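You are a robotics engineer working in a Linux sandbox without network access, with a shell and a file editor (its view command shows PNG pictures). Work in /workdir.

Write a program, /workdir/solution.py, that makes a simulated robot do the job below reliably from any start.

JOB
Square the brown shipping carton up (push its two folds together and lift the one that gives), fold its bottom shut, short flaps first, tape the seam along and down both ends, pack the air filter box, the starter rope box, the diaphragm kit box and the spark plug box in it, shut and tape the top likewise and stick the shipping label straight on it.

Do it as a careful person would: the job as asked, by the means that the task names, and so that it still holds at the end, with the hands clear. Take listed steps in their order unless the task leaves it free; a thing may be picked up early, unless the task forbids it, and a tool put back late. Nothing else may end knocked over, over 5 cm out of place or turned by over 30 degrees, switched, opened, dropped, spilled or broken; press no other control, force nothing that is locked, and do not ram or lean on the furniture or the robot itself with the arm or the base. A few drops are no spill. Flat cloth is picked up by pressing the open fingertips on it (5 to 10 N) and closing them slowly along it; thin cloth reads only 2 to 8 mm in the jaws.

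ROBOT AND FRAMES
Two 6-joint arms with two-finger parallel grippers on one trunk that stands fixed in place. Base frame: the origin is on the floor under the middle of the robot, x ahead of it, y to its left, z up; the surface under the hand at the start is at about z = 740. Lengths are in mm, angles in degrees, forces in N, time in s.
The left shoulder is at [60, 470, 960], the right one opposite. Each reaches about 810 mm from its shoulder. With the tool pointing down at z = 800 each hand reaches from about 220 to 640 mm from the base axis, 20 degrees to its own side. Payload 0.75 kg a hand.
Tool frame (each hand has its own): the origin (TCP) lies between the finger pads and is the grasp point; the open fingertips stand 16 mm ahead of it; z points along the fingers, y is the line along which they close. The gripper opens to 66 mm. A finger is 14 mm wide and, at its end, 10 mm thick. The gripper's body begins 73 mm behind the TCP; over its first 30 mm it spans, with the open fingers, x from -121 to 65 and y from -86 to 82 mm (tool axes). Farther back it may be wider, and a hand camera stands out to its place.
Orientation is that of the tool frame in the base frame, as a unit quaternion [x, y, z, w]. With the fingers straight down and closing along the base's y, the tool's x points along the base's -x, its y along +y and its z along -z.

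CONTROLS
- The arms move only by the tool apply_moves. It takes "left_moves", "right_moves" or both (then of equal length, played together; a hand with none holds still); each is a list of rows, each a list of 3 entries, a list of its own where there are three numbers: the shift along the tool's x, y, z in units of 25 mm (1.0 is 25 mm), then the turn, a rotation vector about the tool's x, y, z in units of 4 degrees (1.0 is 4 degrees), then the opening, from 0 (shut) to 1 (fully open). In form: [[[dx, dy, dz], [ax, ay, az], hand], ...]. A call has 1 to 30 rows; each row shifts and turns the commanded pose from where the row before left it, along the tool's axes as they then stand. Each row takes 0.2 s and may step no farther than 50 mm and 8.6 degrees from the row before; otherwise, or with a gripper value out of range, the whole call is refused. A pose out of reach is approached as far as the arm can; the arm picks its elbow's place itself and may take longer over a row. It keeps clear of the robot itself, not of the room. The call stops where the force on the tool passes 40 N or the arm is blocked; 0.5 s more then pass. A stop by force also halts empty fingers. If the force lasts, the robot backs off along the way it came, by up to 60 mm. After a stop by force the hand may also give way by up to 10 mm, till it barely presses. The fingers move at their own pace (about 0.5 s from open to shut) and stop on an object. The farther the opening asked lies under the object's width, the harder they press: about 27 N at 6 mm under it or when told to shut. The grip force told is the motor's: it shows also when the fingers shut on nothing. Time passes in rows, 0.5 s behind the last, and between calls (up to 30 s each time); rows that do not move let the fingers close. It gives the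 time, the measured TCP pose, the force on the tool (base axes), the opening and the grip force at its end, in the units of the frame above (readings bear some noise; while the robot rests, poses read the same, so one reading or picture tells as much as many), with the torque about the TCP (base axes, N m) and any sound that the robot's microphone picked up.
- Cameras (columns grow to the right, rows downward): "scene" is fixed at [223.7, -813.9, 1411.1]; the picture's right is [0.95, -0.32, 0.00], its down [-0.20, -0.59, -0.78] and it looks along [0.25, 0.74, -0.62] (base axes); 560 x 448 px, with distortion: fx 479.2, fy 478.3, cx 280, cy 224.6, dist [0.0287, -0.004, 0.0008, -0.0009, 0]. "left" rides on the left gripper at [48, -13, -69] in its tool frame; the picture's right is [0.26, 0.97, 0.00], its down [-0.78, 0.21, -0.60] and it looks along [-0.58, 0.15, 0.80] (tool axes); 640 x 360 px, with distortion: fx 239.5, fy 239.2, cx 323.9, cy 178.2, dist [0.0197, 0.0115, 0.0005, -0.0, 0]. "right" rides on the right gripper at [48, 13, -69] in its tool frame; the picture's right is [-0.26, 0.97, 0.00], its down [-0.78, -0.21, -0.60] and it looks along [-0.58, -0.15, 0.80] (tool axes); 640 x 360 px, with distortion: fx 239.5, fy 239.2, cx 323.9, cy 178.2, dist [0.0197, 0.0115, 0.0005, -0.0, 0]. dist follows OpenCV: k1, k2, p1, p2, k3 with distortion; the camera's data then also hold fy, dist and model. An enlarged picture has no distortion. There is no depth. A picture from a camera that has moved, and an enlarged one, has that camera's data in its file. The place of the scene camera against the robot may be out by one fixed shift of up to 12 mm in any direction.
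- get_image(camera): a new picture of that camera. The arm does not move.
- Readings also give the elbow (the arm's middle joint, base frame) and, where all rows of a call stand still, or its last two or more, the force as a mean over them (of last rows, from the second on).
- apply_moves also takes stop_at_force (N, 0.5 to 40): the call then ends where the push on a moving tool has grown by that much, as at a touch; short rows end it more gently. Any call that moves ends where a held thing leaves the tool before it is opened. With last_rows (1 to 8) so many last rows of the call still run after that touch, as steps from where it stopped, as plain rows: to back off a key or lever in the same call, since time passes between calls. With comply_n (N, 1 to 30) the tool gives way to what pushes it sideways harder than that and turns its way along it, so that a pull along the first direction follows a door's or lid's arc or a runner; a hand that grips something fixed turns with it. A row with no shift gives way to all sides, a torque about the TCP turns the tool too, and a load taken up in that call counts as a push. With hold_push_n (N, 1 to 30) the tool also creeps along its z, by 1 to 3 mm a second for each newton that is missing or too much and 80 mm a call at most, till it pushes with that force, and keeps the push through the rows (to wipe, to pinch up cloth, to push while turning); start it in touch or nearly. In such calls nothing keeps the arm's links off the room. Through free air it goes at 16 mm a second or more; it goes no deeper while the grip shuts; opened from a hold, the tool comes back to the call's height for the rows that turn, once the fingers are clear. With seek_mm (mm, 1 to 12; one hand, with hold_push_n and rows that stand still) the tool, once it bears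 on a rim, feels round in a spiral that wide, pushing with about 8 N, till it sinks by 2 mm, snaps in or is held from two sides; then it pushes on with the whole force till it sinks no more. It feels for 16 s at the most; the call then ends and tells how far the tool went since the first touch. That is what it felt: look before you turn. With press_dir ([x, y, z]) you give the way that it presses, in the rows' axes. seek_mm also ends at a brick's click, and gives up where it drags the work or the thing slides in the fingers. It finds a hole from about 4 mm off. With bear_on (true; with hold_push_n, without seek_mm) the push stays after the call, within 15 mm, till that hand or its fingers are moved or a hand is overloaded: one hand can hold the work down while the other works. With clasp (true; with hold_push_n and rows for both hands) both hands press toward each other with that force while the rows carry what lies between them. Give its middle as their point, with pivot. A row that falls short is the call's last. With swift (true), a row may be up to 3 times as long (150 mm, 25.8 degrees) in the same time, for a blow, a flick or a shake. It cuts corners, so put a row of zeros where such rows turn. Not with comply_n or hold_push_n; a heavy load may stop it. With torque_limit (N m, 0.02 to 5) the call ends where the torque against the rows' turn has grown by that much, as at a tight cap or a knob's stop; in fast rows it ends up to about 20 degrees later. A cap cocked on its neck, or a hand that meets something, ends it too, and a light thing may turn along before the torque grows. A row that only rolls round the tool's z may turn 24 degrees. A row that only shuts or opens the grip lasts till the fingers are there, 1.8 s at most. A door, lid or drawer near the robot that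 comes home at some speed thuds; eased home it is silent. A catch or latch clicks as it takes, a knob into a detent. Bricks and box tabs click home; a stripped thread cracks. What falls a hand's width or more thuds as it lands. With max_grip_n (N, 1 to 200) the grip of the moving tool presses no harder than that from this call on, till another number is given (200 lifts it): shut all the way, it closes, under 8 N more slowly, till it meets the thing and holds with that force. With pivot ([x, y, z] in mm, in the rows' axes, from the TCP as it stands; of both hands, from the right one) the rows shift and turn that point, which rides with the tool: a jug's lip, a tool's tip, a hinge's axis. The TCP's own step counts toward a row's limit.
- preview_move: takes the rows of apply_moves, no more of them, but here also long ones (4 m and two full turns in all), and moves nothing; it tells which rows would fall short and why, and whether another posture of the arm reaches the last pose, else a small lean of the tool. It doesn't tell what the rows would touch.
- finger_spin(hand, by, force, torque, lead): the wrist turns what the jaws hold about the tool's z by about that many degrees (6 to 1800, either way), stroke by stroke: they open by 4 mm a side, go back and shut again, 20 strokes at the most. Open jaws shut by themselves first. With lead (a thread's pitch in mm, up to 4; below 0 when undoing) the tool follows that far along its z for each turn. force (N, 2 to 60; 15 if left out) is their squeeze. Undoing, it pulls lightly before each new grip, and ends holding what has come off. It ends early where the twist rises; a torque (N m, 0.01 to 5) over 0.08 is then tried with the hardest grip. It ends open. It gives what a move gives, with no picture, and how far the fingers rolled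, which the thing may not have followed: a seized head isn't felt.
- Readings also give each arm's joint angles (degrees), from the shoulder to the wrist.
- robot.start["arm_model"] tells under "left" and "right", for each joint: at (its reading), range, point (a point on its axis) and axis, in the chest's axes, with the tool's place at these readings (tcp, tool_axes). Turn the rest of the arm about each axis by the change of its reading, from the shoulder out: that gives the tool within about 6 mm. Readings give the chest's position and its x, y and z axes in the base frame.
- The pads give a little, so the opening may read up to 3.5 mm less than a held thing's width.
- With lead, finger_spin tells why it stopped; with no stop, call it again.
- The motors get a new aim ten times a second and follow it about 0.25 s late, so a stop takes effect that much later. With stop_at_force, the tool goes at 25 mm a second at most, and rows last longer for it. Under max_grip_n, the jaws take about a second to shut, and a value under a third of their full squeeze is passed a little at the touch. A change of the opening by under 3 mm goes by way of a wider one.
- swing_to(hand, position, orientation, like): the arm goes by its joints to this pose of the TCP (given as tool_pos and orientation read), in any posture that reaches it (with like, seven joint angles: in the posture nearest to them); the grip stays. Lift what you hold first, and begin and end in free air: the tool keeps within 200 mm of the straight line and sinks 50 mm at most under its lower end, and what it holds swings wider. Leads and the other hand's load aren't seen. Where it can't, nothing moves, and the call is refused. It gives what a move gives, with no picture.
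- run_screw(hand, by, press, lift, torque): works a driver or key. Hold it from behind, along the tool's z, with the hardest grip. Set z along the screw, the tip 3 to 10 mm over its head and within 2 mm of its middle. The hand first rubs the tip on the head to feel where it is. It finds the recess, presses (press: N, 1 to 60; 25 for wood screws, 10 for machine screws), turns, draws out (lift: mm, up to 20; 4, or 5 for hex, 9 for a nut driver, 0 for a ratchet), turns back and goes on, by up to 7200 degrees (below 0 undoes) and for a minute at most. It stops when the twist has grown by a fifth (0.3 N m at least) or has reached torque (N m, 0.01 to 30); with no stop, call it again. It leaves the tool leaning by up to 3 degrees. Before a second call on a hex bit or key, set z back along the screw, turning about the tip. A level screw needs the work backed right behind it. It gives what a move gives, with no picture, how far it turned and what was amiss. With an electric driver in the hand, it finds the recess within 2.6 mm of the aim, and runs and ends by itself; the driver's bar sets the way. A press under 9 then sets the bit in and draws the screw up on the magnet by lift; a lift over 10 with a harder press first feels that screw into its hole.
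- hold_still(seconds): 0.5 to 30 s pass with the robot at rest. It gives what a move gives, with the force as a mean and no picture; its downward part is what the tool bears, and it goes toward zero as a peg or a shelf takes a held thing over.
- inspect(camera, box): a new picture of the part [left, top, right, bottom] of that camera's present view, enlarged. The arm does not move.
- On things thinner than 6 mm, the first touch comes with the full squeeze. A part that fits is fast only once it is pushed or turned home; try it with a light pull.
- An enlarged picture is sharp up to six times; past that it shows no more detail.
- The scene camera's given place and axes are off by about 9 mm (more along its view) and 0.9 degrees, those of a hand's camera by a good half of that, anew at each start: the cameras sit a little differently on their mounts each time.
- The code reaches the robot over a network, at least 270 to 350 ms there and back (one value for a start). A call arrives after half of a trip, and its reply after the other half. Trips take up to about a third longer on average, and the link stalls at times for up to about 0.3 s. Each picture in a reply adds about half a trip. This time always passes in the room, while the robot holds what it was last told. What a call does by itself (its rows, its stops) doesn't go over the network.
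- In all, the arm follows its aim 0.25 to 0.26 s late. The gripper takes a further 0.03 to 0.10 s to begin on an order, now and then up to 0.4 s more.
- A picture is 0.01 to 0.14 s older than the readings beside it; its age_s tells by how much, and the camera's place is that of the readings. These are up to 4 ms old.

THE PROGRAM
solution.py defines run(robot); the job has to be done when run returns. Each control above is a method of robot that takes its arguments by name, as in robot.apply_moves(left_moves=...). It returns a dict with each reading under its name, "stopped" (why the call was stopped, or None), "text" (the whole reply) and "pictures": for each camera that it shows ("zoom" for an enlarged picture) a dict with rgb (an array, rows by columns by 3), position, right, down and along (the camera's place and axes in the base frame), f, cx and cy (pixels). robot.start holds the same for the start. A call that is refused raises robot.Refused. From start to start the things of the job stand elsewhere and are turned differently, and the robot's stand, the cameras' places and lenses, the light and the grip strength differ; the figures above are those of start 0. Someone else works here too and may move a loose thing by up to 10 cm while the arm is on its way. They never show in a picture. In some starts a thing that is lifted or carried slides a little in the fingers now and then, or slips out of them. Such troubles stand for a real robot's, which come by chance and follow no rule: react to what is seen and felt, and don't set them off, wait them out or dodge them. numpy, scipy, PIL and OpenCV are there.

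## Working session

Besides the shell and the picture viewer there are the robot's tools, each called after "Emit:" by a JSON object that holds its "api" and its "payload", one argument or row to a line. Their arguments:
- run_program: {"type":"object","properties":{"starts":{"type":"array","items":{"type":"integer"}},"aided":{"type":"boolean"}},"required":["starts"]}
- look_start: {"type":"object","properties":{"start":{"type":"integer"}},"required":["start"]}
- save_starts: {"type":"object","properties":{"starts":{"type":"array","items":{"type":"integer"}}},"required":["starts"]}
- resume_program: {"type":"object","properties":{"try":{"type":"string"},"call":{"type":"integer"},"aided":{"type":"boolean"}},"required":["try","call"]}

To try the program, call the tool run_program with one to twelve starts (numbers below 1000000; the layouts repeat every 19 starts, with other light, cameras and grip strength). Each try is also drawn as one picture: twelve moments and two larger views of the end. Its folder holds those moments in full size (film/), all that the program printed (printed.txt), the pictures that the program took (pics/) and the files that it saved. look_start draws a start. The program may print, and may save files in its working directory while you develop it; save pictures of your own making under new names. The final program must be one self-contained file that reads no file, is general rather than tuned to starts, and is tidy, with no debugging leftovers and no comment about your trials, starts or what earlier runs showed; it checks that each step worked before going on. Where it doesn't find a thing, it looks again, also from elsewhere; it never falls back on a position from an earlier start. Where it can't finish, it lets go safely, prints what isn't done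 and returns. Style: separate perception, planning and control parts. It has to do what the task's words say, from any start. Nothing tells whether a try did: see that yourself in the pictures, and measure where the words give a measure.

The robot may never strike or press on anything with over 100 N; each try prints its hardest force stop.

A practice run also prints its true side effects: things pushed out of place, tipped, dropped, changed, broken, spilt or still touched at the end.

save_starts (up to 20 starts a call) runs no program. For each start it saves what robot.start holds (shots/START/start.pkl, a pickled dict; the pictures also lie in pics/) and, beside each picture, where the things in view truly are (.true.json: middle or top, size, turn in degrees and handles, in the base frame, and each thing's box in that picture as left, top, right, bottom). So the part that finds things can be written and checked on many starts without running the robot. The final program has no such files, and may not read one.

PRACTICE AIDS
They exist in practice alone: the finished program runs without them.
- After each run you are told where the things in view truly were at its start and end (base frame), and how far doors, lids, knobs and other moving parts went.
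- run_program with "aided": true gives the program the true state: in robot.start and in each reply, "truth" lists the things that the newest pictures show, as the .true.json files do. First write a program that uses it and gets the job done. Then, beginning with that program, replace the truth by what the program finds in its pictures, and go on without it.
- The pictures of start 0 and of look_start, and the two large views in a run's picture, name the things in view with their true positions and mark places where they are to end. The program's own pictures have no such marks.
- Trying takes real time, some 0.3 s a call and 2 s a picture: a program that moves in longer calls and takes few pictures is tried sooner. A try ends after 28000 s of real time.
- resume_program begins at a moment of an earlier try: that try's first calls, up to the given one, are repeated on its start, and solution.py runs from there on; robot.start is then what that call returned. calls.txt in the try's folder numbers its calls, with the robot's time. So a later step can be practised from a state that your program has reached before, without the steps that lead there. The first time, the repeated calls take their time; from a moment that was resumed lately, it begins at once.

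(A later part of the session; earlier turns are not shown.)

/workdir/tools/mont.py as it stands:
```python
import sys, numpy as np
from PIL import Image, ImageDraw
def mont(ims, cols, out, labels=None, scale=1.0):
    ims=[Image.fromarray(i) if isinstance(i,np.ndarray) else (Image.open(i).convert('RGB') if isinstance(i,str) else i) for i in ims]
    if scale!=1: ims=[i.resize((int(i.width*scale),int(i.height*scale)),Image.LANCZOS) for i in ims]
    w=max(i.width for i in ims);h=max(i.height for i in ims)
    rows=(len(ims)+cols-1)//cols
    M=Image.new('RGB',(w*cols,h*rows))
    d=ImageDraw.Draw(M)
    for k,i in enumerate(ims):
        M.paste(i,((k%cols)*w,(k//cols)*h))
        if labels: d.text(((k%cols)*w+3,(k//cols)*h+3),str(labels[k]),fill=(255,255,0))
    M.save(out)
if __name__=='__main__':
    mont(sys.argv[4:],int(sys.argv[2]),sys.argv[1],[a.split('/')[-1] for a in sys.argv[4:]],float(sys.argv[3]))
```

View /workdir/v/a.png

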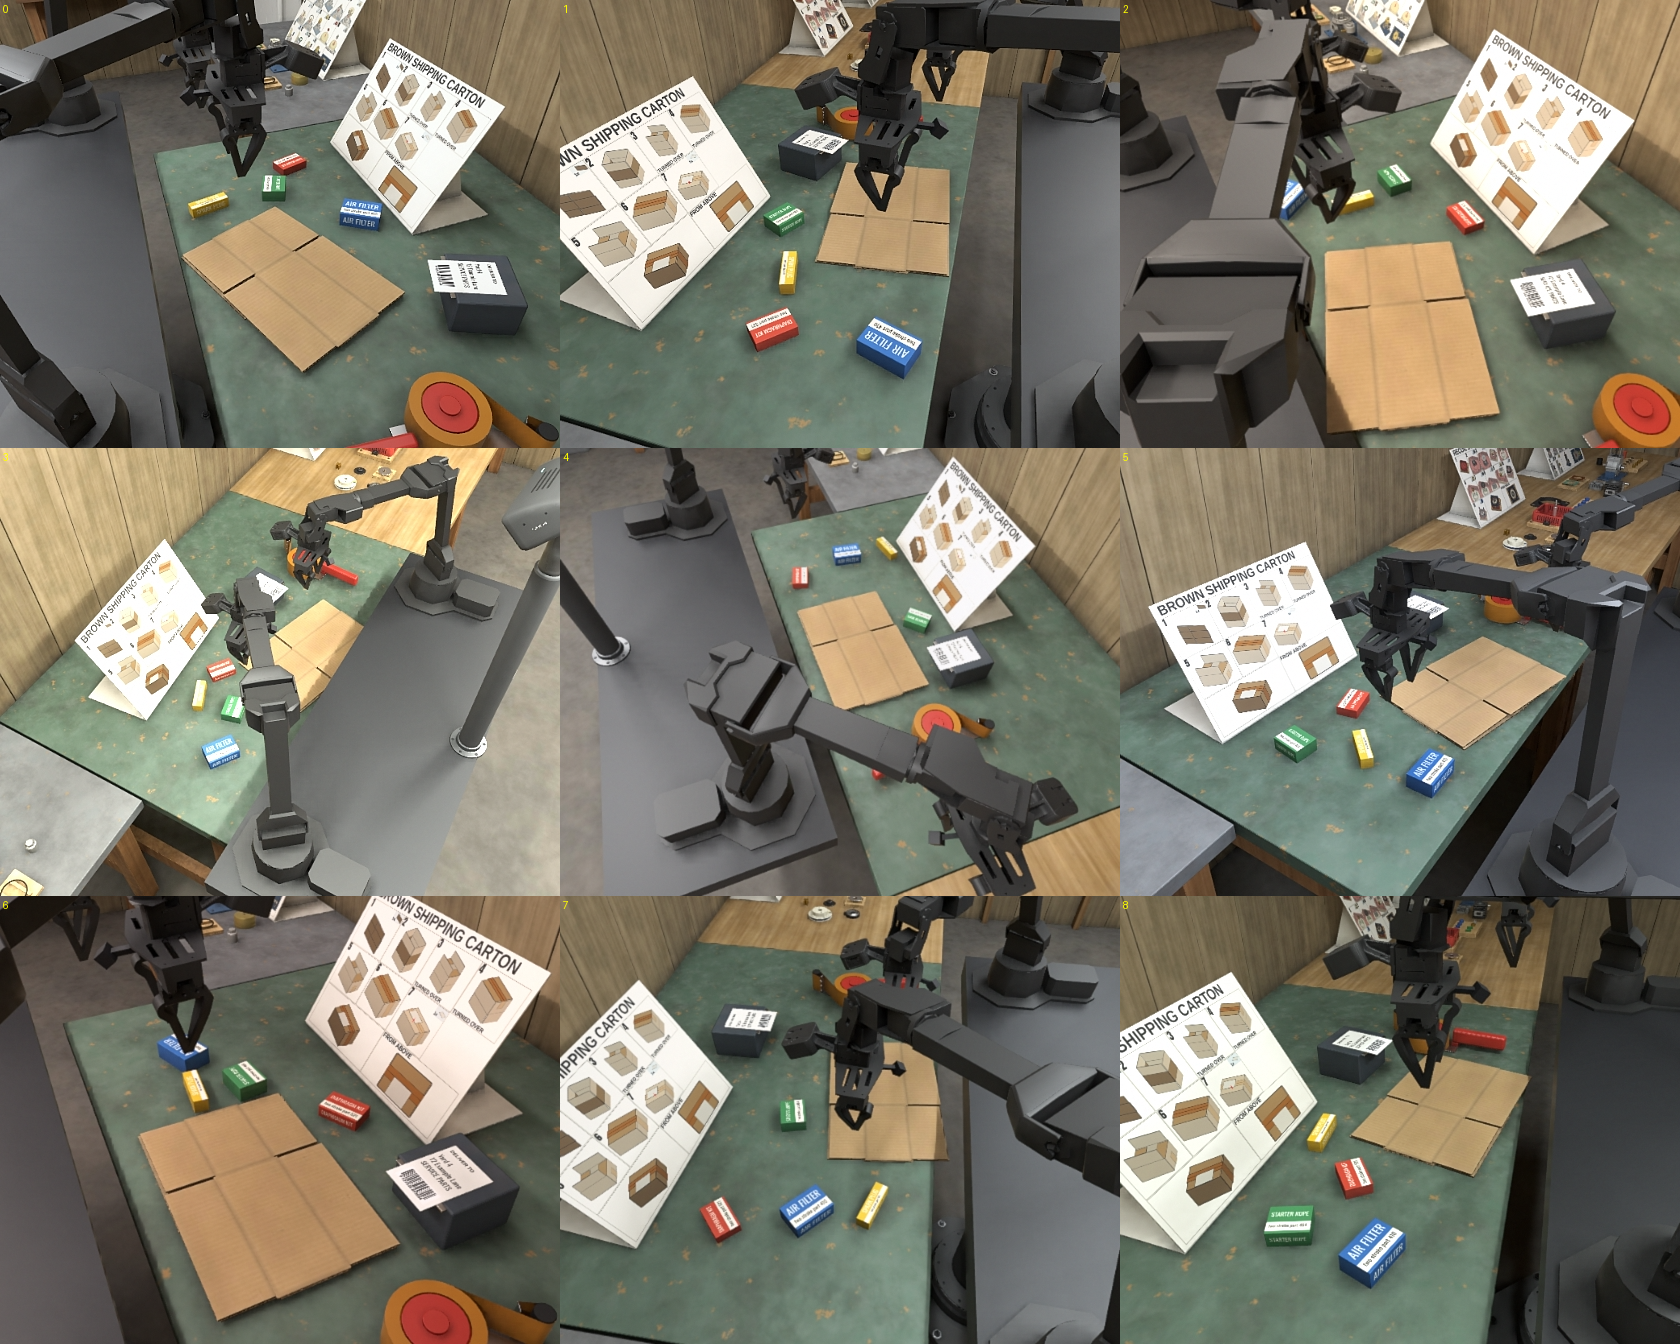

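View /workdir/v/b.png

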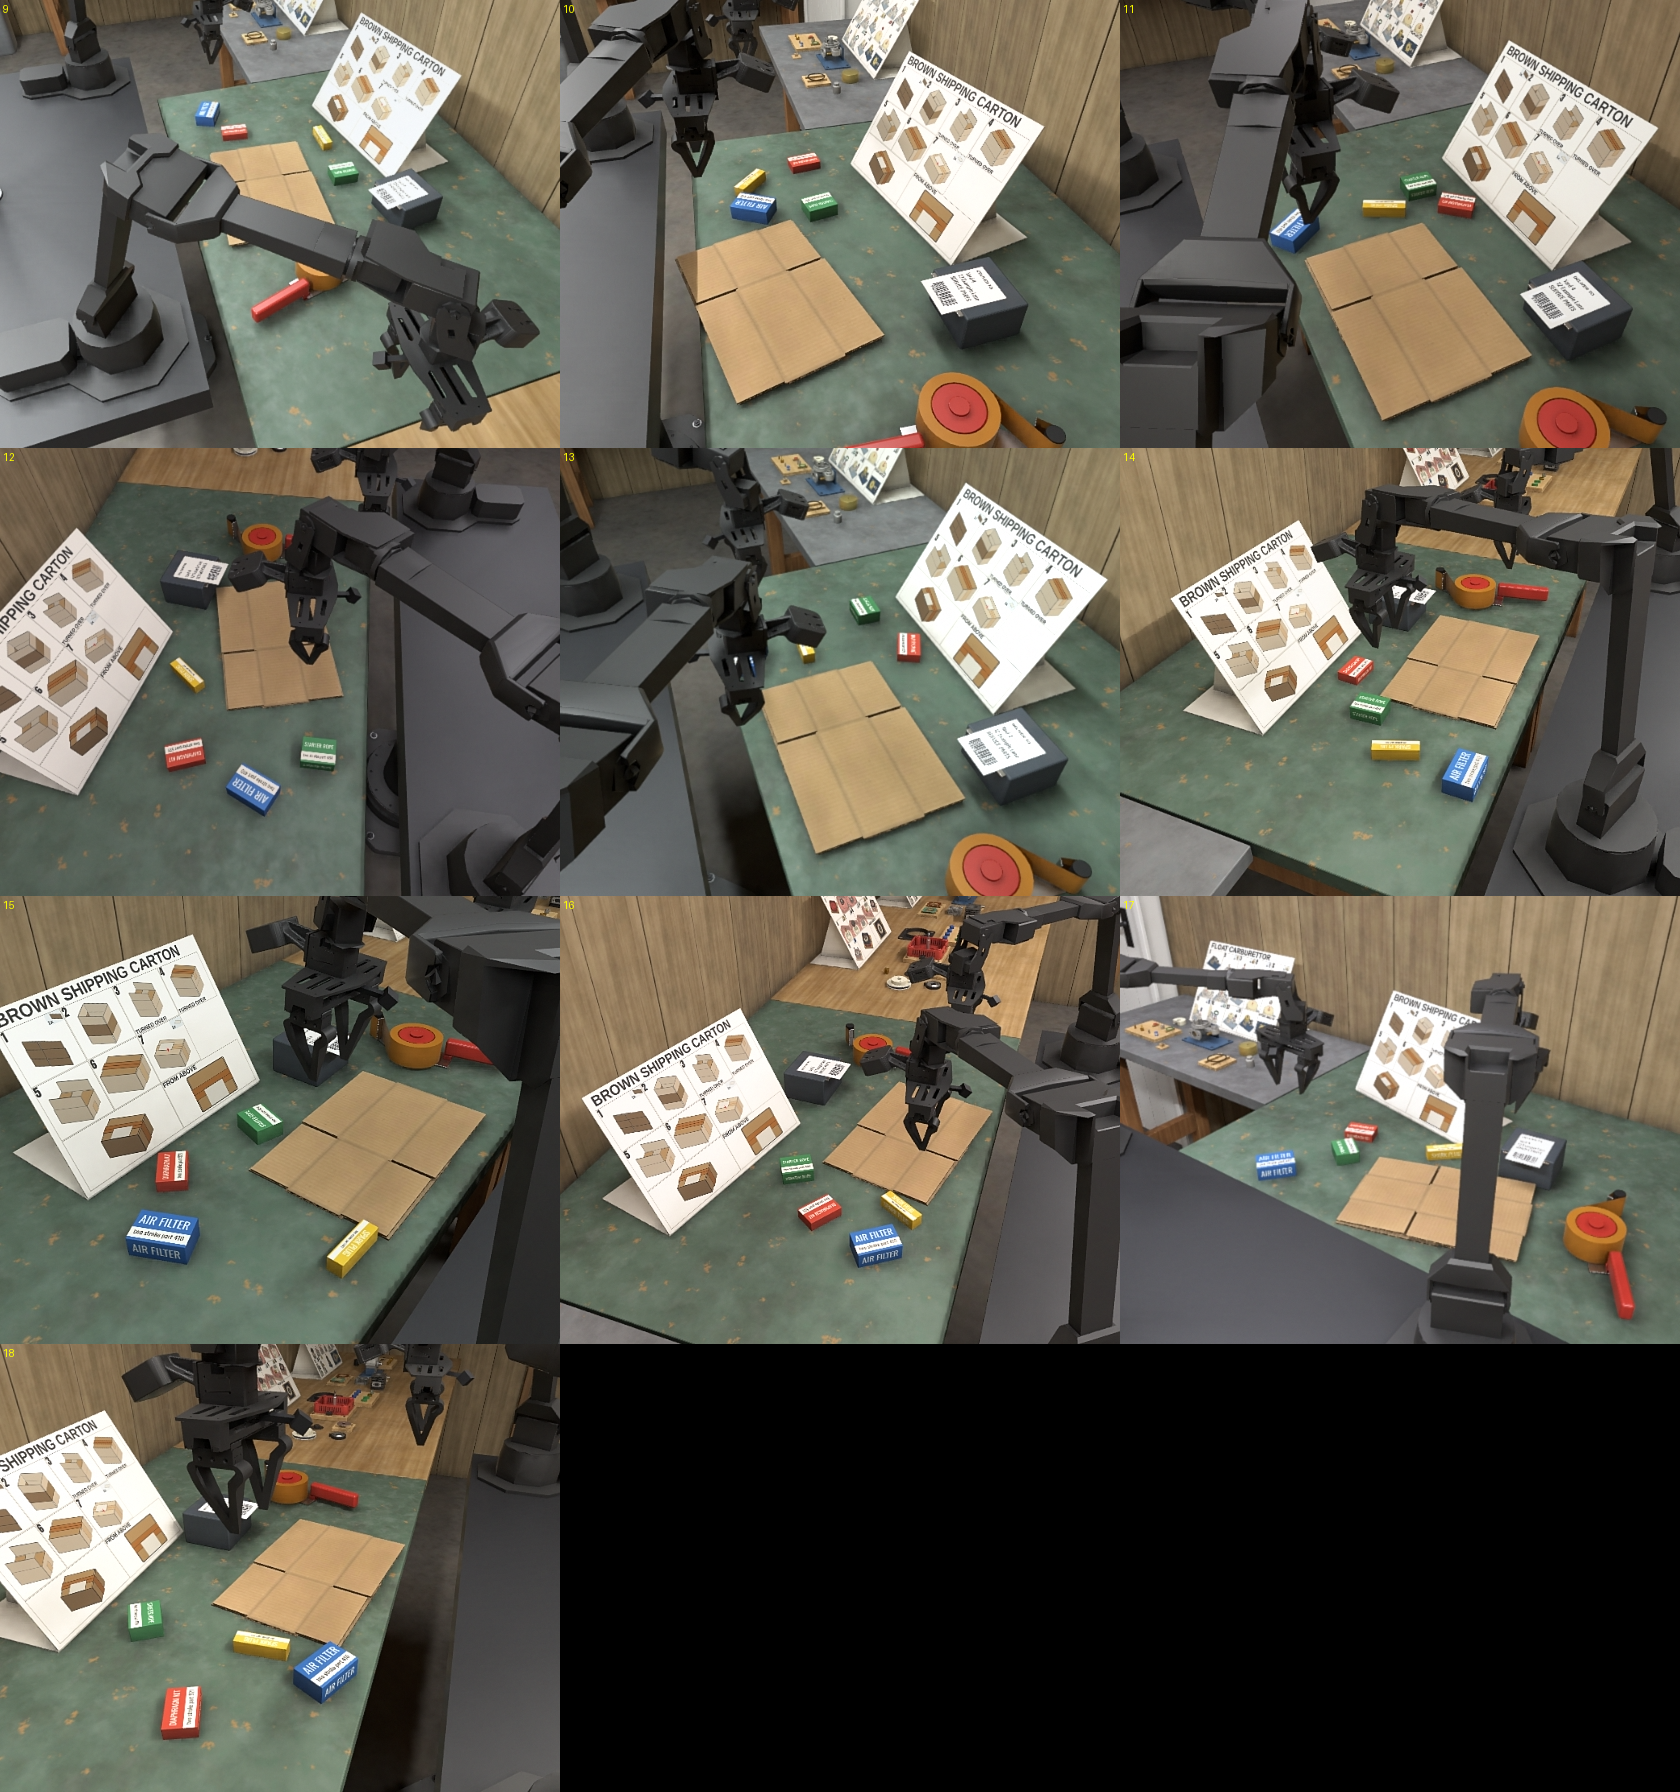

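```bash
cd /workdir; cat > solution.py <<'E'
import os, sys, time, json
import numpy as np
def run(robot):
    print(os.getcwd(), sys.version, os.listdir('.'))
    print([m for m in dir(robot) if not m.startswith('_')])
    print(json.dumps(robot.start.get('truth'), default=str))
    for box in ([330,30,520,240],[340,60,440,150],[420,80,510,160],[330,110,440,235],[410,240,540,345],[360,350,560,448],[170,195,410,385]):
        t=time.time()
        r=robot.inspect(camera='scene', box=box)
        print(time.time()-t, r['text'], r.keys(), r['pictures']['zoom']['rgb'].shape)
    r=robot.inspect(camera='left', box=[100,200,360,360])
    r=robot.apply_moves(left_moves=[[[0,0,-1],[0,0,0],1]]*3)
    print(r['text'], r['pictures'].keys())
    r=robot.preview_move(left_moves=[[[-20,0,0],[0,0,0],1]])
    print(r)
    r=robot.hold_still(seconds=0.5)
    print(r)
E
```

```text
(no output)
```

Emit:
{"api": "run_program", "payload": {
  "starts": [0],
  "aided": true
}}

```text
start 0: the program ran to its end; ended at 7 s after 11 calls; force stops 0; side effects: none; picture: runs/003_start0/film.png
truly, at the start (base frame, mm): brown shipping carton middle [392.0, -119.0, 742.0], turned -68.0 degrees; air filter box middle [629.0, -78.0, 757.0], turned -34.0 degrees; brown shipping carton inside top [350.0, -136.0, 818.0], turned -68.0 degrees; starter rope box middle [482.0, 85.0, 755.0], turned -110.0 degrees; diaphragm kit box middle [554.0, 179.0, 751.0], turned -163.0 degrees; spark plug box middle [322.0, 76.0, 753.0], turned 12.0 degrees; shipping label middle [681.0, -361.0, 815.0], turned -113.0 degrees; brown shipping carton back bottom flap middle [365.0, -292.0, 751.0], turned to 0.0 degrees (shut 90.0, open 0.0); brown shipping carton left wall middle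 [378.0, -87.0, 748.0], turned to 2.0 degrees (shut 90.0, open 0.0); brown shipping carton left top flap middle [457.0, -55.0, 748.0], turned to 0.0 degrees (shut 90.0, open 0.0); brown shipping carton right bottom flap middle [382.0, -323.0, 744.0], turned to -0.0 degrees (shut 90.0, open 0.0); brown shipping carton back wall middle [448.0, -258.0, 751.0], turned to 178.0 degrees (shut 90.0, open 0.0); brown shipping carton left bottom flap middle [300.0, -119.0, 748.0], turned to 0.0 degrees (shut 90.0, open 0.0); brown shipping carton front bottom flap middle [309.0, -153.0, 742.0], turned to 0.0 degrees (shut 90.0, open 0.0); brown shipping carton right wall middle [461.0, -291.0, 744.0], turned to 2.0 degrees (shut 90.0, open 0.0); brown shipping carton front top flap middle [474.0, -86.0, 742.0], turned to 0.0 degrees (shut 90.0, open 0.0)
truly, at the end (base frame, mm): brown shipping carton middle [392.0, -119.0, 742.0], turned -68.0 degrees; air filter box middle [629.0, -78.0, 757.0], turned -34.0 degrees; brown shipping carton inside top [350.0, -136.0, 818.0], turned -68.0 degrees; starter rope box middle [482.0, 85.0, 755.0], turned -110.0 degrees; diaphragm kit box middle [554.0, 179.0, 751.0], turned -163.0 degrees; spark plug box middle [322.0, 76.0, 753.0], turned 12.0 degrees; shipping label middle [681.0, -361.0, 815.0], turned -113.0 degrees; brown shipping carton back bottom flap middle [365.0, -292.0, 751.0], turned to 0.0 degrees (shut 90.0, open 0.0); brown shipping carton right bottom flap middle [382.0, -323.0, 744.0], turned to -0.0 degrees (shut 90.0, open 0.0); brown shipping carton back wall middle [448.0, -258.0, 751.0], turned to 178.0 degrees (shut 90.0, open 0.0); brown shipping carton front bottom flap middle [309.0, -153.0, 742.0],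 turned to 0.0 degrees (shut 90.0, open 0.0); brown shipping carton right wall middle [461.0, -291.0, 744.0], turned to 2.0 degrees (shut 90.0, open 0.0); brown shipping carton left bottom flap middle [300.0, -119.0, 748.0], turned to 0.0 degrees (shut 90.0, open 0.0); brown shipping carton left wall middle [378.0, -87.0, 748.0], turned to 2.0 degrees (shut 90.0, open 0.0); brown shipping carton back top flap middle [530.0, -225.0, 751.0], turned to 0.0 degrees (shut 90.0, open 0.0); brown shipping carton left top flap middle [457.0, -55.0, 748.0], turned to 0.0 degrees (shut 90.0, open 0.0)
truly, parts that move: brown shipping carton back bottom flap turns from 90 (shut) to 0 (open) degrees: 0 at the start, 0 to 0 on the way, 0 at the end; brown shipping carton left wall turns from 90 (shut) to 0 (open) degrees: 2 at the start, 2 to 2 on the way, 2 at the end; brown shipping carton left top flap turns from 90 (shut) to 0 (open) degrees: 0 at the start, 0 to 0 on the way, 0 at the end; brown shipping carton right bottom flap turns from 90 (shut) to 0 (open) degrees: -0 at the start, -0 to -0 on the way, -0 at the end; brown shipping carton back wall turns from 90 (shut) to 0 (open) degrees: 178 at the start, 178 to 178 on the way, 178 at the end; brown shipping carton left bottom flap turns from 90 (shut) to 0 (open) degrees: 0 at the start, 0 to 0 on the way, 0 at the end; brown shipping carton front bottom flap turns from 90 (shut) to 0 (open) degrees: 0 at the start, 0 to 0 on the way, 0 at the end; brown shipping carton right wall turns from 90 (shut) to 0 (open) degrees: 2 at the start, 2 to 2 on the way, 2 at the end
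40.0, 770.0]}, {'name': 'diaphragm kit box', 'centre': [554.0, 179.0, 751.0], 'size': [72.0, 48.0, 22.0], 'yaw': -163.0, 'tilt': 0, 'foot_top_z': [740.0, 762.0]}, {'name': 'spark plug box', 'centre': [322.0, 76.0, 753.0], 'size': [88.0, 26.0, 26.0], 'yaw': 12.0, 'tilt': 0, 'foot_top_z': [740.0, 766.0]}, {'name': 'shipping label', 'centre': [681.0, -361.0, 815.0], 'size': [76.0, 114.0, 0.0], 'yaw': -113.0, 'tilt': 0, 'foot_top_z': [814.0, 816.0]}, {'name': 'brown shipping carton back bottom flap', 'centre': [365.0, -292.0, 751.0], 'handles': [[351.0, -336.0, 751.0]], 'moves': 'turns', 'axis': [0.37, -0.93, 0.0], 'pivot': [401.0, -277.0, 751.0], 'now': 0.0, 'shut_open': [90.0, 0.0]}, {'name': 'brown shipping carton right bottom flap', 'centre': [382.0, -323.0, 744.0], 'handles': [[346.0, -312.0, 744.0]], 'moves': 'turns', 'axis': [-0.37, 0.93, -0.03], 'pivot': [418.0, -308.0, 744.0], 'now': -0.0, 'shut_open': [90.0, 0.0]}, {'name': 'brown shipping carton back wall', 'centre': [448.0, -258.0, 751.0], 'moves': 'turns', 'axis': [-0.93, -0.37, 0.0], 'pivot': [489.0, -360.0, 749.0], 'now': 178.0, 'shut_open': [90.0, 0.0]}, {'name': 'brown shipping carton front bottom flap', 'centre': [309.0, -153.0, 742.0], 'handles': [[268.0, -131.0, 742.0]], 'moves': 'turns', 'axis': [-0.37, 0.93, 0.0], 'pivot': [345.0, -138.0, 742.0], 'now': 0.0, 'shut_open': [90.0, 0.0]}, {'name': 'brown shipping carton right wall', 'centre': [461.0, -291.0, 744.0], 'moves': 'turns', 'axis': [-0.93, -0.37, 0.0], 'pivot': [433.0, -221.0, 743.0], 'now': 2.0, 'shut_open': [90.0, 0.0]}, {'name': 'brown shipping carton left bottom flap', 'centre': [300.0, -119.0, 748.0], 'handles': [[281.0, -152.0, 749.0]], 'moves': 'turns', 'axis': [0.37, -0.93, 0.03], 'pivot': [335.0, -104.0, 748.0], 'now': 0.0, 'shut_open': [90.0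, 0.0]}, {'name': 'brown shipping carton left wall', 'centre': [378.0, -87.0, 748.0], 'moves': 'turns', 'axis': [-0.93, -0.37, 0.0], 'pivot': [407.0, -156.0, 749.0], 'now': 2.0, 'shut_open': [90.0, 0.0]}, {'name': 'brown shipping carton back top flap', 'centre': [530.0, -225.0, 751.0], 'handles': [[558.0, -214.0, 751.0]], 'moves': 'turns', 'axis': [-0.37, 0.93, 0.0], 'pivot': [495.0, -239.0, 751.0], 'now': 0.0, 'shut_open': [90.0, 0.0]}, {'name': 'brown shipping carton left top flap', 'centre': [457.0, -55.0, 748.0], 'handles': [[485.0, -44.0, 748.0]], 'moves': 'turns', 'axis': [-0.37, 0.93, -0.03], 'pivot': [422.0, -69.0, 748.0], 'now': 0.0, 'shut_open': [90.0, 0.0]}], 'pictures': {}}
```

```bash
cd /workdir; ls -R runs/003_start0; cut -c1-900 runs/003_start0/printed.txt | head -90; cat runs/003_start0/calls.txt
```

```text
runs/003_start0:
calls.txt
film
film.png
pics
printed.txt
solution.py

runs/003_start0/film:
00_0s.png
01_0s.png
02_0s.png
03_5s.png
04_5s.png
05_5s.png
06_5s.png
07_5s.png
08_5s.png
09_7s.png
10_7s.png
11_7s.png

runs/003_start0/pics:
000_left.json
000_left.png
000_right.json
000_right.png
000_scene.json
000_scene.png
001_zoom.json
001_zoom.png
002_zoom.json
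002_zoom.png
003_zoom.json
003_zoom.png
004_zoom.json
004_zoom.png
005_zoom.json
005_zoom.png
006_zoom.json
006_zoom.png
007_zoom.json
007_zoom.png
008_zoom.json
008_zoom.png
/workdir/runs/003_start0 3.13.15 (main, Aug  5 2026, 12:25:43) [GCC 15.3.0] ['.link', 'solution.py', 'printed.txt', 'pics']
['Refused', 'start']
[{"name": "brown shipping carton", "centre": [392.0, -119.0, 742.0], "size": [220.0, 101.0, 4.0], "yaw": -68.0, "tilt": 0, "foot_top_z": [740.0, 743.0]}, {"name": "air filter box", "centre": [629.0, -78.0, 757.0], "size": [84.0, 56.0, 34.0], "yaw": -34.0, "tilt": 0, "foot_top_z": [740.0, 774.0]}, {"name": "brown shipping carton inside", "top": [350.0, -136.0, 818.0], "size": [208.0, 138.0], "yaw": -68.0}, {"name": "starter rope box", "centre": [482.0, 85.0, 755.0], "size": [66.0, 54.0, 30.0], "yaw": -110.0, "tilt": 0, "foot_top_z": [740.0, 770.0]}, {"name": "diaphragm kit box", "centre": [554.0, 179.0, 751.0], "size": [72.0, 48.0, 22.0], "yaw": -163.0, "tilt": 0, "foot_top_z": [740.0, 762.0]}, {"name": "spark plug box", "centre": [322.0, 76.0, 753.0], "size": [88.0, 26.0, 26.0], "yaw": 12.0, "tilt": 0, "foot_top_z": [740.0, 766.0]}, {"name": "shipping label", "centre": [681.0, -361.0, 81
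1.465834379196167 2.12 times; it has an f, cx and cy of its own dict_keys(['stopped', 'text', '2.12 times; it has an f, cx and cy of its own', 'truth', 'pictures']) (445, 560, 3)
1.327326774597168 4.96 times; it has an f, cx and cy of its own dict_keys(['stopped', 'text', '4.96 times; it has an f, cx and cy of its own', 'truth', 'pictures']) (445, 560, 3)
1.3412859439849854 5.58 times; it has an f, cx and cy of its own dict_keys(['stopped', 'text', '5.58 times; it has an f, cx and cy of its own', 'truth', 'pictures']) (445, 560, 3)
1.6128063201904297 3.56 times; it has an f, cx and cy of its own dict_keys(['stopped', 'text', '3.56 times; it has an f, cx and cy of its own', 'truth', 'pictures']) (445, 560, 3)
1.3552439212799072 4.25 times; it has an f, cx and cy of its own dict_keys(['stopped', 'text', '4.25 times; it has an f, cx and cy of its own', 'truth', 'pictures']) (445, 560, 3)
1.599351167678833 2.83 times; it has an f, cx and cy of its own dict_keys(['stopped', 'text', '2.83 times; it has an f, cx and cy of its own', 'truth', 'pictures']) (445, 560, 3)
1.6169686317443848 2.34 times; it has an f, cx and cy of its own dict_keys(['stopped', 'text', '2.34 times; it has an f, cx and cy of its own', 'truth', 'pictures']) (445, 560, 3)
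t: 5.2
left_tool_pos: [336.7, 108.4, 1084.9]
left_orientation: [0.001, 1.0, 0.006, -0.004]
left_contact_force: [-5.2, 6.6, -3.3]
left_moment: [-0.11, -0.01, -0.02]
left_width: 66.0
left_finger_force: 0.1
left_joint angles: [52.5, 21.7, 0.0, 55.3, 0.0, 104.0, 52.4]
left_elbow: [161.9, 339.9, 1216.4]
right_tool_pos: [327.1, -259.5, 1073.4]
right_orientation: [-0.001, 1.0, -0.003, -0.006]
right_contact_force: [2.3, 1.4, 2.2]
right_moment: [-0.14, 0.08, -0.02]
right_width: 66.0
right_finger_force: 0.2
right_joint angles: [38.2, -3.1, 0.0, 91.2, 0.1, 92.7, 38.0]
right_elbow: [95.8, -442.4, 1263.8]
left joints allow a turn about the tool's z of: [220.0, -120.0]
chest position: [0.0, 0.0, 959.8]
chest axes: [[1.0, 0.0, 0.0], [0.0, 1.0, 0.0], [0.0, 0.0, 1.0]] dict_keys([])
{'stopped': None, 'text': 'left hand would fall short: row 1 (row 1: joint 5 at its end (1 is at the shoulder); short by 421.0 mm and 0.0 degrees; no clear posture reaches the last pose from here)', 'left hand would fall short': 'row 1 (row 1: joint 5 at its end (1 is at the shoulder); short by 421.0 mm and 0.0 degrees; no clear posture reaches the last pose from here)', 'truth': [{'name': 'brown shipping carton', 'centre': [392.0, -119.0, 742.0], 'size': [220.0, 101.0, 4.0], 'yaw': -68.0, 'tilt': 0, 'foot_top_z': [740.0, 743.0]}, {'name': 'air filter box', 'centre': [629.0, -78.0, 757.0], 'size': [84.0, 56.0, 34.0], 'yaw': -34.0, 'tilt': 0, 'foot_top_z': [740.0, 774.0]}, {'name': 'brown shipping carton inside', 'top': [350.0, -136.0, 818.0], 'size': [208.0, 138.0], 'yaw': -68.0}, {'name': 'starter rope box', 'centre': [482.0, 85.0, 755.0], 'size': [66.0, 54.0, 30.0], 'yaw': -110.0, 'til
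{'stopped': None, 'text': 't: 6.8\nleft_tool_pos: [336.8, 108.6, 1085.5]\nleft_orientation: [0.001, 1.0, 0.006, -0.004]\nleft_contact_force: [-5.1, 5.1, -3.4]\nleft_mean force: [-4.78, 6.23, -4.28]\nleft_moment: [-0.11, -0.03, 0.0]\nleft_width: 66.0\nleft_finger_force: 0.1\nleft_joint angles: [52.5, 21.7, 0.0, 55.1, 0.0, 104.1, 52.4]\nleft_elbow: [161.9, 339.9, 1216.4]\nright_tool_pos: [327.1, -259.5, 1073.3]\nright_orientation: [-0.001, 1.0, -0.003, -0.006]\nright_contact_force: [1.3, 1.3, 0.1]\nright_mean force: [1.44, 1.16, 1.17]\nright_moment: [-0.06, 0.06, -0.03]\nright_width: 66.0\nright_finger_force: 0.0\nright_joint angles: [38.2, -3.1, 0.0, 91.2, 0.1, 92.7, 38.0]\nright_elbow: [95.8, -442.4, 1263.8]\nchest position: [0.0, 0.0, 959.8]\nchest axes: [[1.0, 0.0, 0.0], [0.0, 1.0, 0.0], [0.0, 0.0, 1.0]]', 't': 6.8, 'left_tool_pos': [336.8, 108.6, 1085.5], 'left_orientation': [0.001, 1
1 0.2 s inspect
2 0.7 s inspect
3 1.2 s inspect
4 1.6 s inspect
5 2.1 s inspect
6 2.6 s inspect
7 3.1 s inspect
8 3.6 s inspect
9 5.2 s apply_moves
10 5.5 s preview_move
11 6.8 s hold_still
```

```bash
cd /workdir; python3 tools/mont.py v/a.png 3 1 runs/003_start0/pics/00[1-8]_zoom.png
```

```text
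(no output)
```

View /workdir/v/a.png

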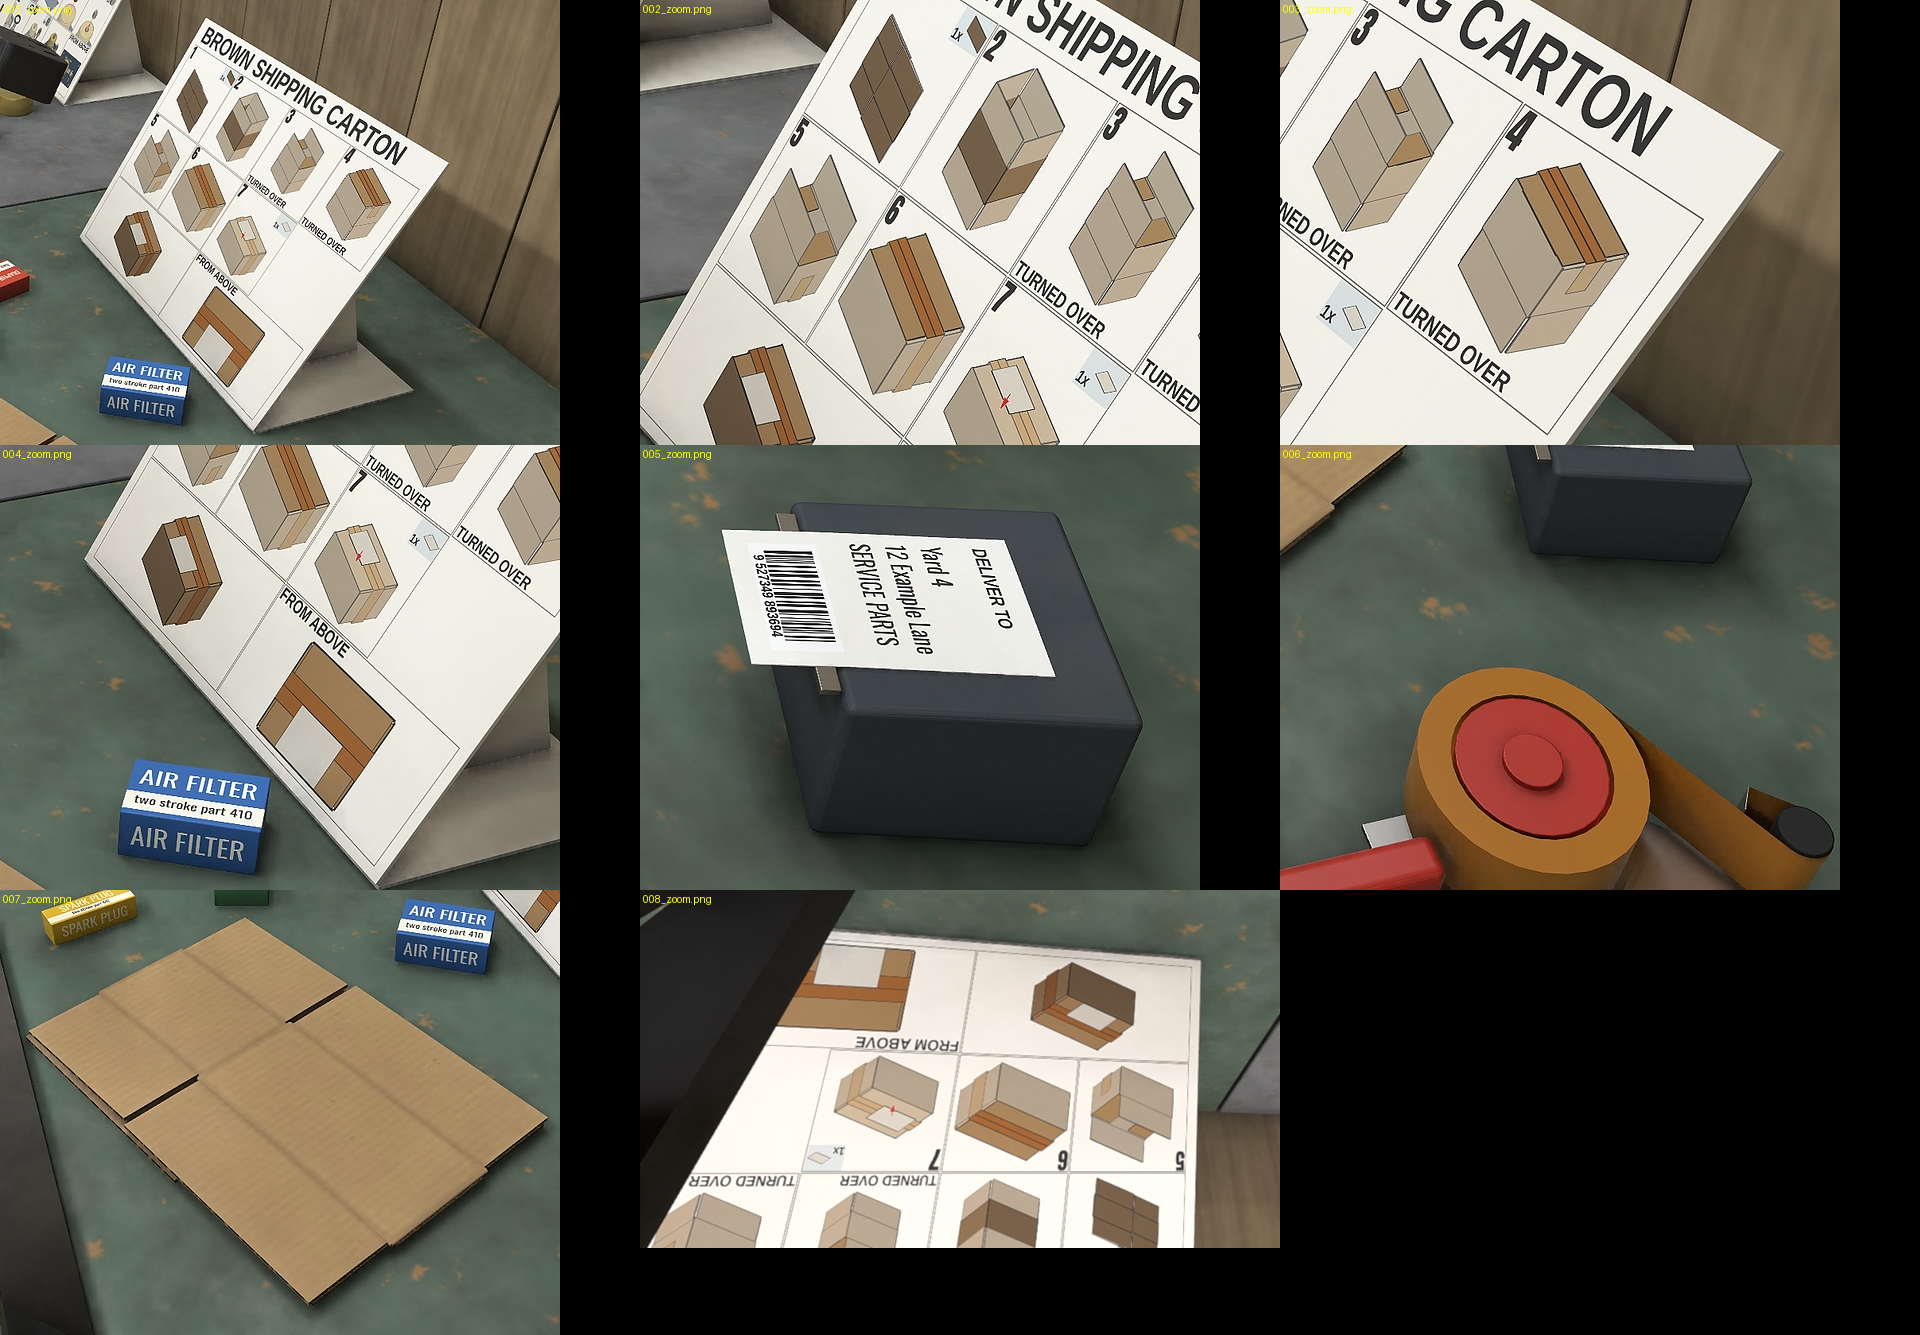

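View /workdir/runs/003_start0/film.png

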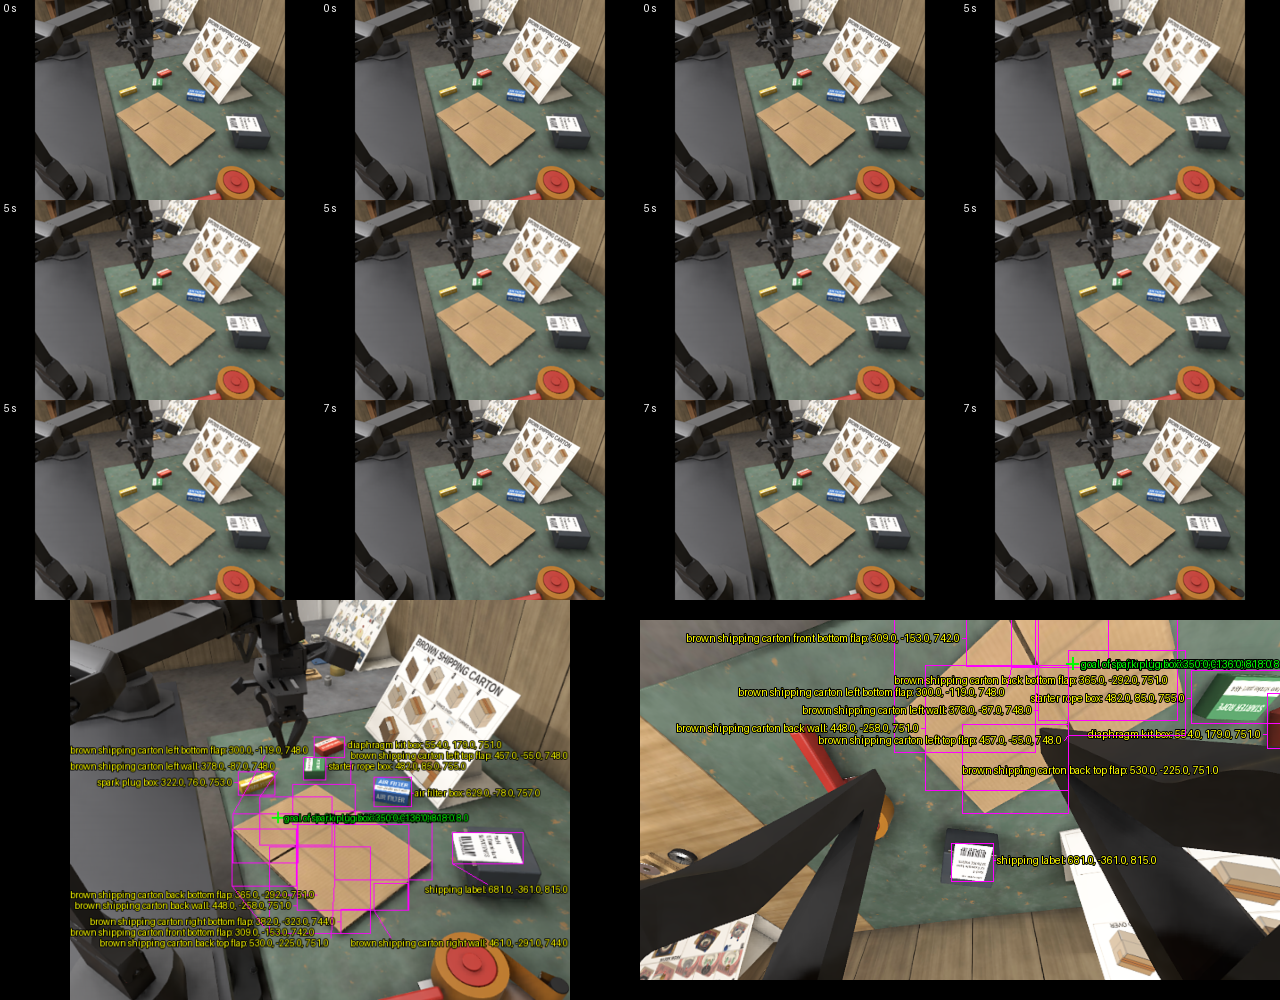

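```bash
cd /workdir; pip list 2>/dev/null; mkdir -p dev; cat > dev/kin.py <<'E'
import numpy as np
from scipy.spatial.transform import Rotation as Rot
def rv(v): return Rot.from_rotvec(np.radians(v)).as_matrix()
def rvec(R): return np.degrees(Rot.from_matrix(R).as_rotvec())
def Rx(a): return rv([a,0,0])
def Ry(a): return rv([0,a,0])
def Rz(a): return rv([0,0,a])
def unit(v):
    v=np.asarray(v,float); return v/np.linalg.norm(v)
def frame(z,y=None,x=None):
    z=unit(z)
    if y is not None:
        x=unit(np.cross(y,z)); y=np.cross(z,x)
    else:
        y=unit(np.cross(z,x)); x=np.cross(y,z)
    return np.column_stack([x,y,z])
DOWN=np.diag([-1.,1,-1])
class Chain:
    def __init__(s,m,chest=(0,0,960)):
        k=[0,1,3,4,5,6]
        s.q0=np.array(m['at'])[k]; s.rng=np.array(m['range'])[k]
        s.pt=np.array(m['point'])[k]+chest; s.ax=np.array([unit(m['axis'][i]) for i in k])
        s.tcp=np.array(m['tcp'])+chest
        u,_,vt=np.linalg.svd(np.array(m['tool_axes']).T); s.R0=u@vt
    def fk(s,q,full=False):
        R=np.eye(3);t=np.zeros(3);P=[];A=[]
        for i in range(6):
            P.append(R@s.pt[i]+t);A.append(R@s.ax[i])
            r=rv(s.ax[i]*(q[i]-s.q0[i]))
            t=t+R@(s.pt[i]-r@s.pt[i]);R=R@r
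        if full: return R@s.tcp+t,R@s.R0,np.array(P),np.array(A)
        return R@s.tcp+t,R@s.R0
    def ik(s,p,R,q,it=60):
        q=np.array(q,float)
        for _ in range(it):
            pp,RR,P,A=s.fk(q,True)
            e=np.r_[p-pp,200*np.radians(rvec(R@RR.T))]
            if np.linalg.norm(e)<0.05: break
            J=np.vstack([np.cross(A,pp-P).T,200*A.T])
            d=np.degrees(np.linalg.solve(J.T@J+25*np.eye(6),J.T@e))
            d*=min(1,20/np.abs(d).max())
            q=np.clip(q+d,s.rng[:,0],s.rng[:,1])
        return q,np.linalg.norm(e)
E
python3 -c "
import sys;sys.path.insert(0,'dev')
from kin import *
import pickle
np.set_printoptions(precision=3,suppress=True)
for i in [0,1,4]:
  s=pickle.load(open(f'shots/{i}/start.pkl','rb'))
  for h in ['left','right']:
    c=Chain(s['arm_model'][h])
    p,R,P,A=c.fk(np.zeros(6),True)
    print(h,p,R.T.round(3).tolist(),P.round(1).tolist(),A.round(3).tolist(),sep='\n  ')
"
```

```text
left
  [ 119.546  469.925 1759.778]
  [[1.0, -0.001, 0.001], [0.001, 1.0, 0.0], [-0.001, -0.0, 1.0]]
  [[60.0, 470.0, 912.0], [60.0, 470.0, 960.0], [119.5, 470.0, 1260.0], [119.6, 470.0, 1460.1], [119.6, 469.9, 1560.1], [119.7, 470.0, 1664.8]]
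  [[0.0, 0.0, -1.0], [0.0, 1.0, 0.0], [0.0, 1.0, -0.0], [-0.0, 0.0, -1.0], [0.0, 1.0, 0.0], [-0.0, 0.0, -1.0]]
right
  [ 119.489 -469.97  1759.709]
  [[1.0, 0.001, 0.001], [-0.001, 1.0, -0.0], [-0.001, 0.0, 1.0]]
  [[60.0, -470.0, 911.9], [60.0, -470.0, 960.0], [119.6, -470.0, 1260.0], [119.5, -470.0, 1460.0], [119.6, -470.0, 1560.0], [119.6, -470.0, 1664.7]]
  [[0.0, 0.0, 1.0], [-0.0, 1.0, 0.0], [-0.0, 1.0, -0.0], [-0.0, -0.0, 1.0], [0.0, 1.0, 0.0], [0.0, -0.0, 1.0]]
left
  [ 119.399  470.047 1759.71 ]
  [[1.0, -0.001, 0.001], [0.001, 1.0, -0.0], [-0.001, 0.0, 1.0]]
  [[60.0, 470.0, 912.0], [60.0, 470.0, 960.0], [119.5, 470.0, 1260.0], [119.6, 470.0, 1460.1], [119.6, 470.0, 1560.0], [119.5, 470.0, 1664.7]]
  [[0.0, 0.0, -1.0], [0.0, 1.0, 0.0], [0.0, 1.0, 0.0], [0.0, -0.0, -1.0], [0.0, 1.0, -0.0], [0.0, -0.0, -1.0]]
right
  [ 119.469 -469.993 1759.696]
  [[1.0, 0.001, 0.001], [-0.001, 1.0, -0.0], [-0.001, 0.0, 1.0]]
  [[60.0, -470.0, 911.9], [60.0, -470.0, 960.0], [119.6, -470.0, 1260.0], [119.5, -470.0, 1460.0], [119.5, -469.9, 1560.0], [119.5, -470.0, 1664.7]]
  [[0.0, 0.0, 1.0], [-0.0, 1.0, 0.0], [-0.0, 1.0, 0.0], [0.0, 0.0, 1.0], [0.0, 1.0, -0.0], [0.0, 0.0, 1.0]]
left
  [ 119.31   470.064 1759.867]
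  [[1.0, -0.001, 0.001], [0.001, 1.0, -0.0], [-0.001, 0.0, 1.0]]
  [[60.0, 470.0, 911.9], [60.0, 470.0, 960.0], [119.5, 470.0, 1260.0], [119.5, 470.0, 1460.1], [119.4, 470.0, 1560.0], [119.4, 470.0, 1664.9]]
  [[0.0, 0.0, -1.0], [-0.0, 1.0, 0.0], [-0.0, 1.0, 0.0], [0.0, 0.0, -1.0], [-0.0, 1.0, -0.0], [0.0, -0.0, -1.0]]
right
  [ 119.401 -470.08  1759.737]
  [[1.0, 0.001, 0.001], [-0.001, 1.0, 0.0], [-0.001, -0.0, 1.0]]
  [[60.0, -470.0, 912.0], [60.0, -470.0, 960.0], [119.5, -470.0, 1260.0], [119.5, -470.0, 1460.0], [119.5, -470.0, 1560.0], [119.5, -470.0, 1664.7]]
  [[0.0, 0.0, 1.0], [-0.0, 1.0, 0.0], [-0.0, 1.0, 0.0], [0.0, -0.0, 1.0], [0.0, 1.0, 0.0], [0.0, 0.0, 1.0]]
```

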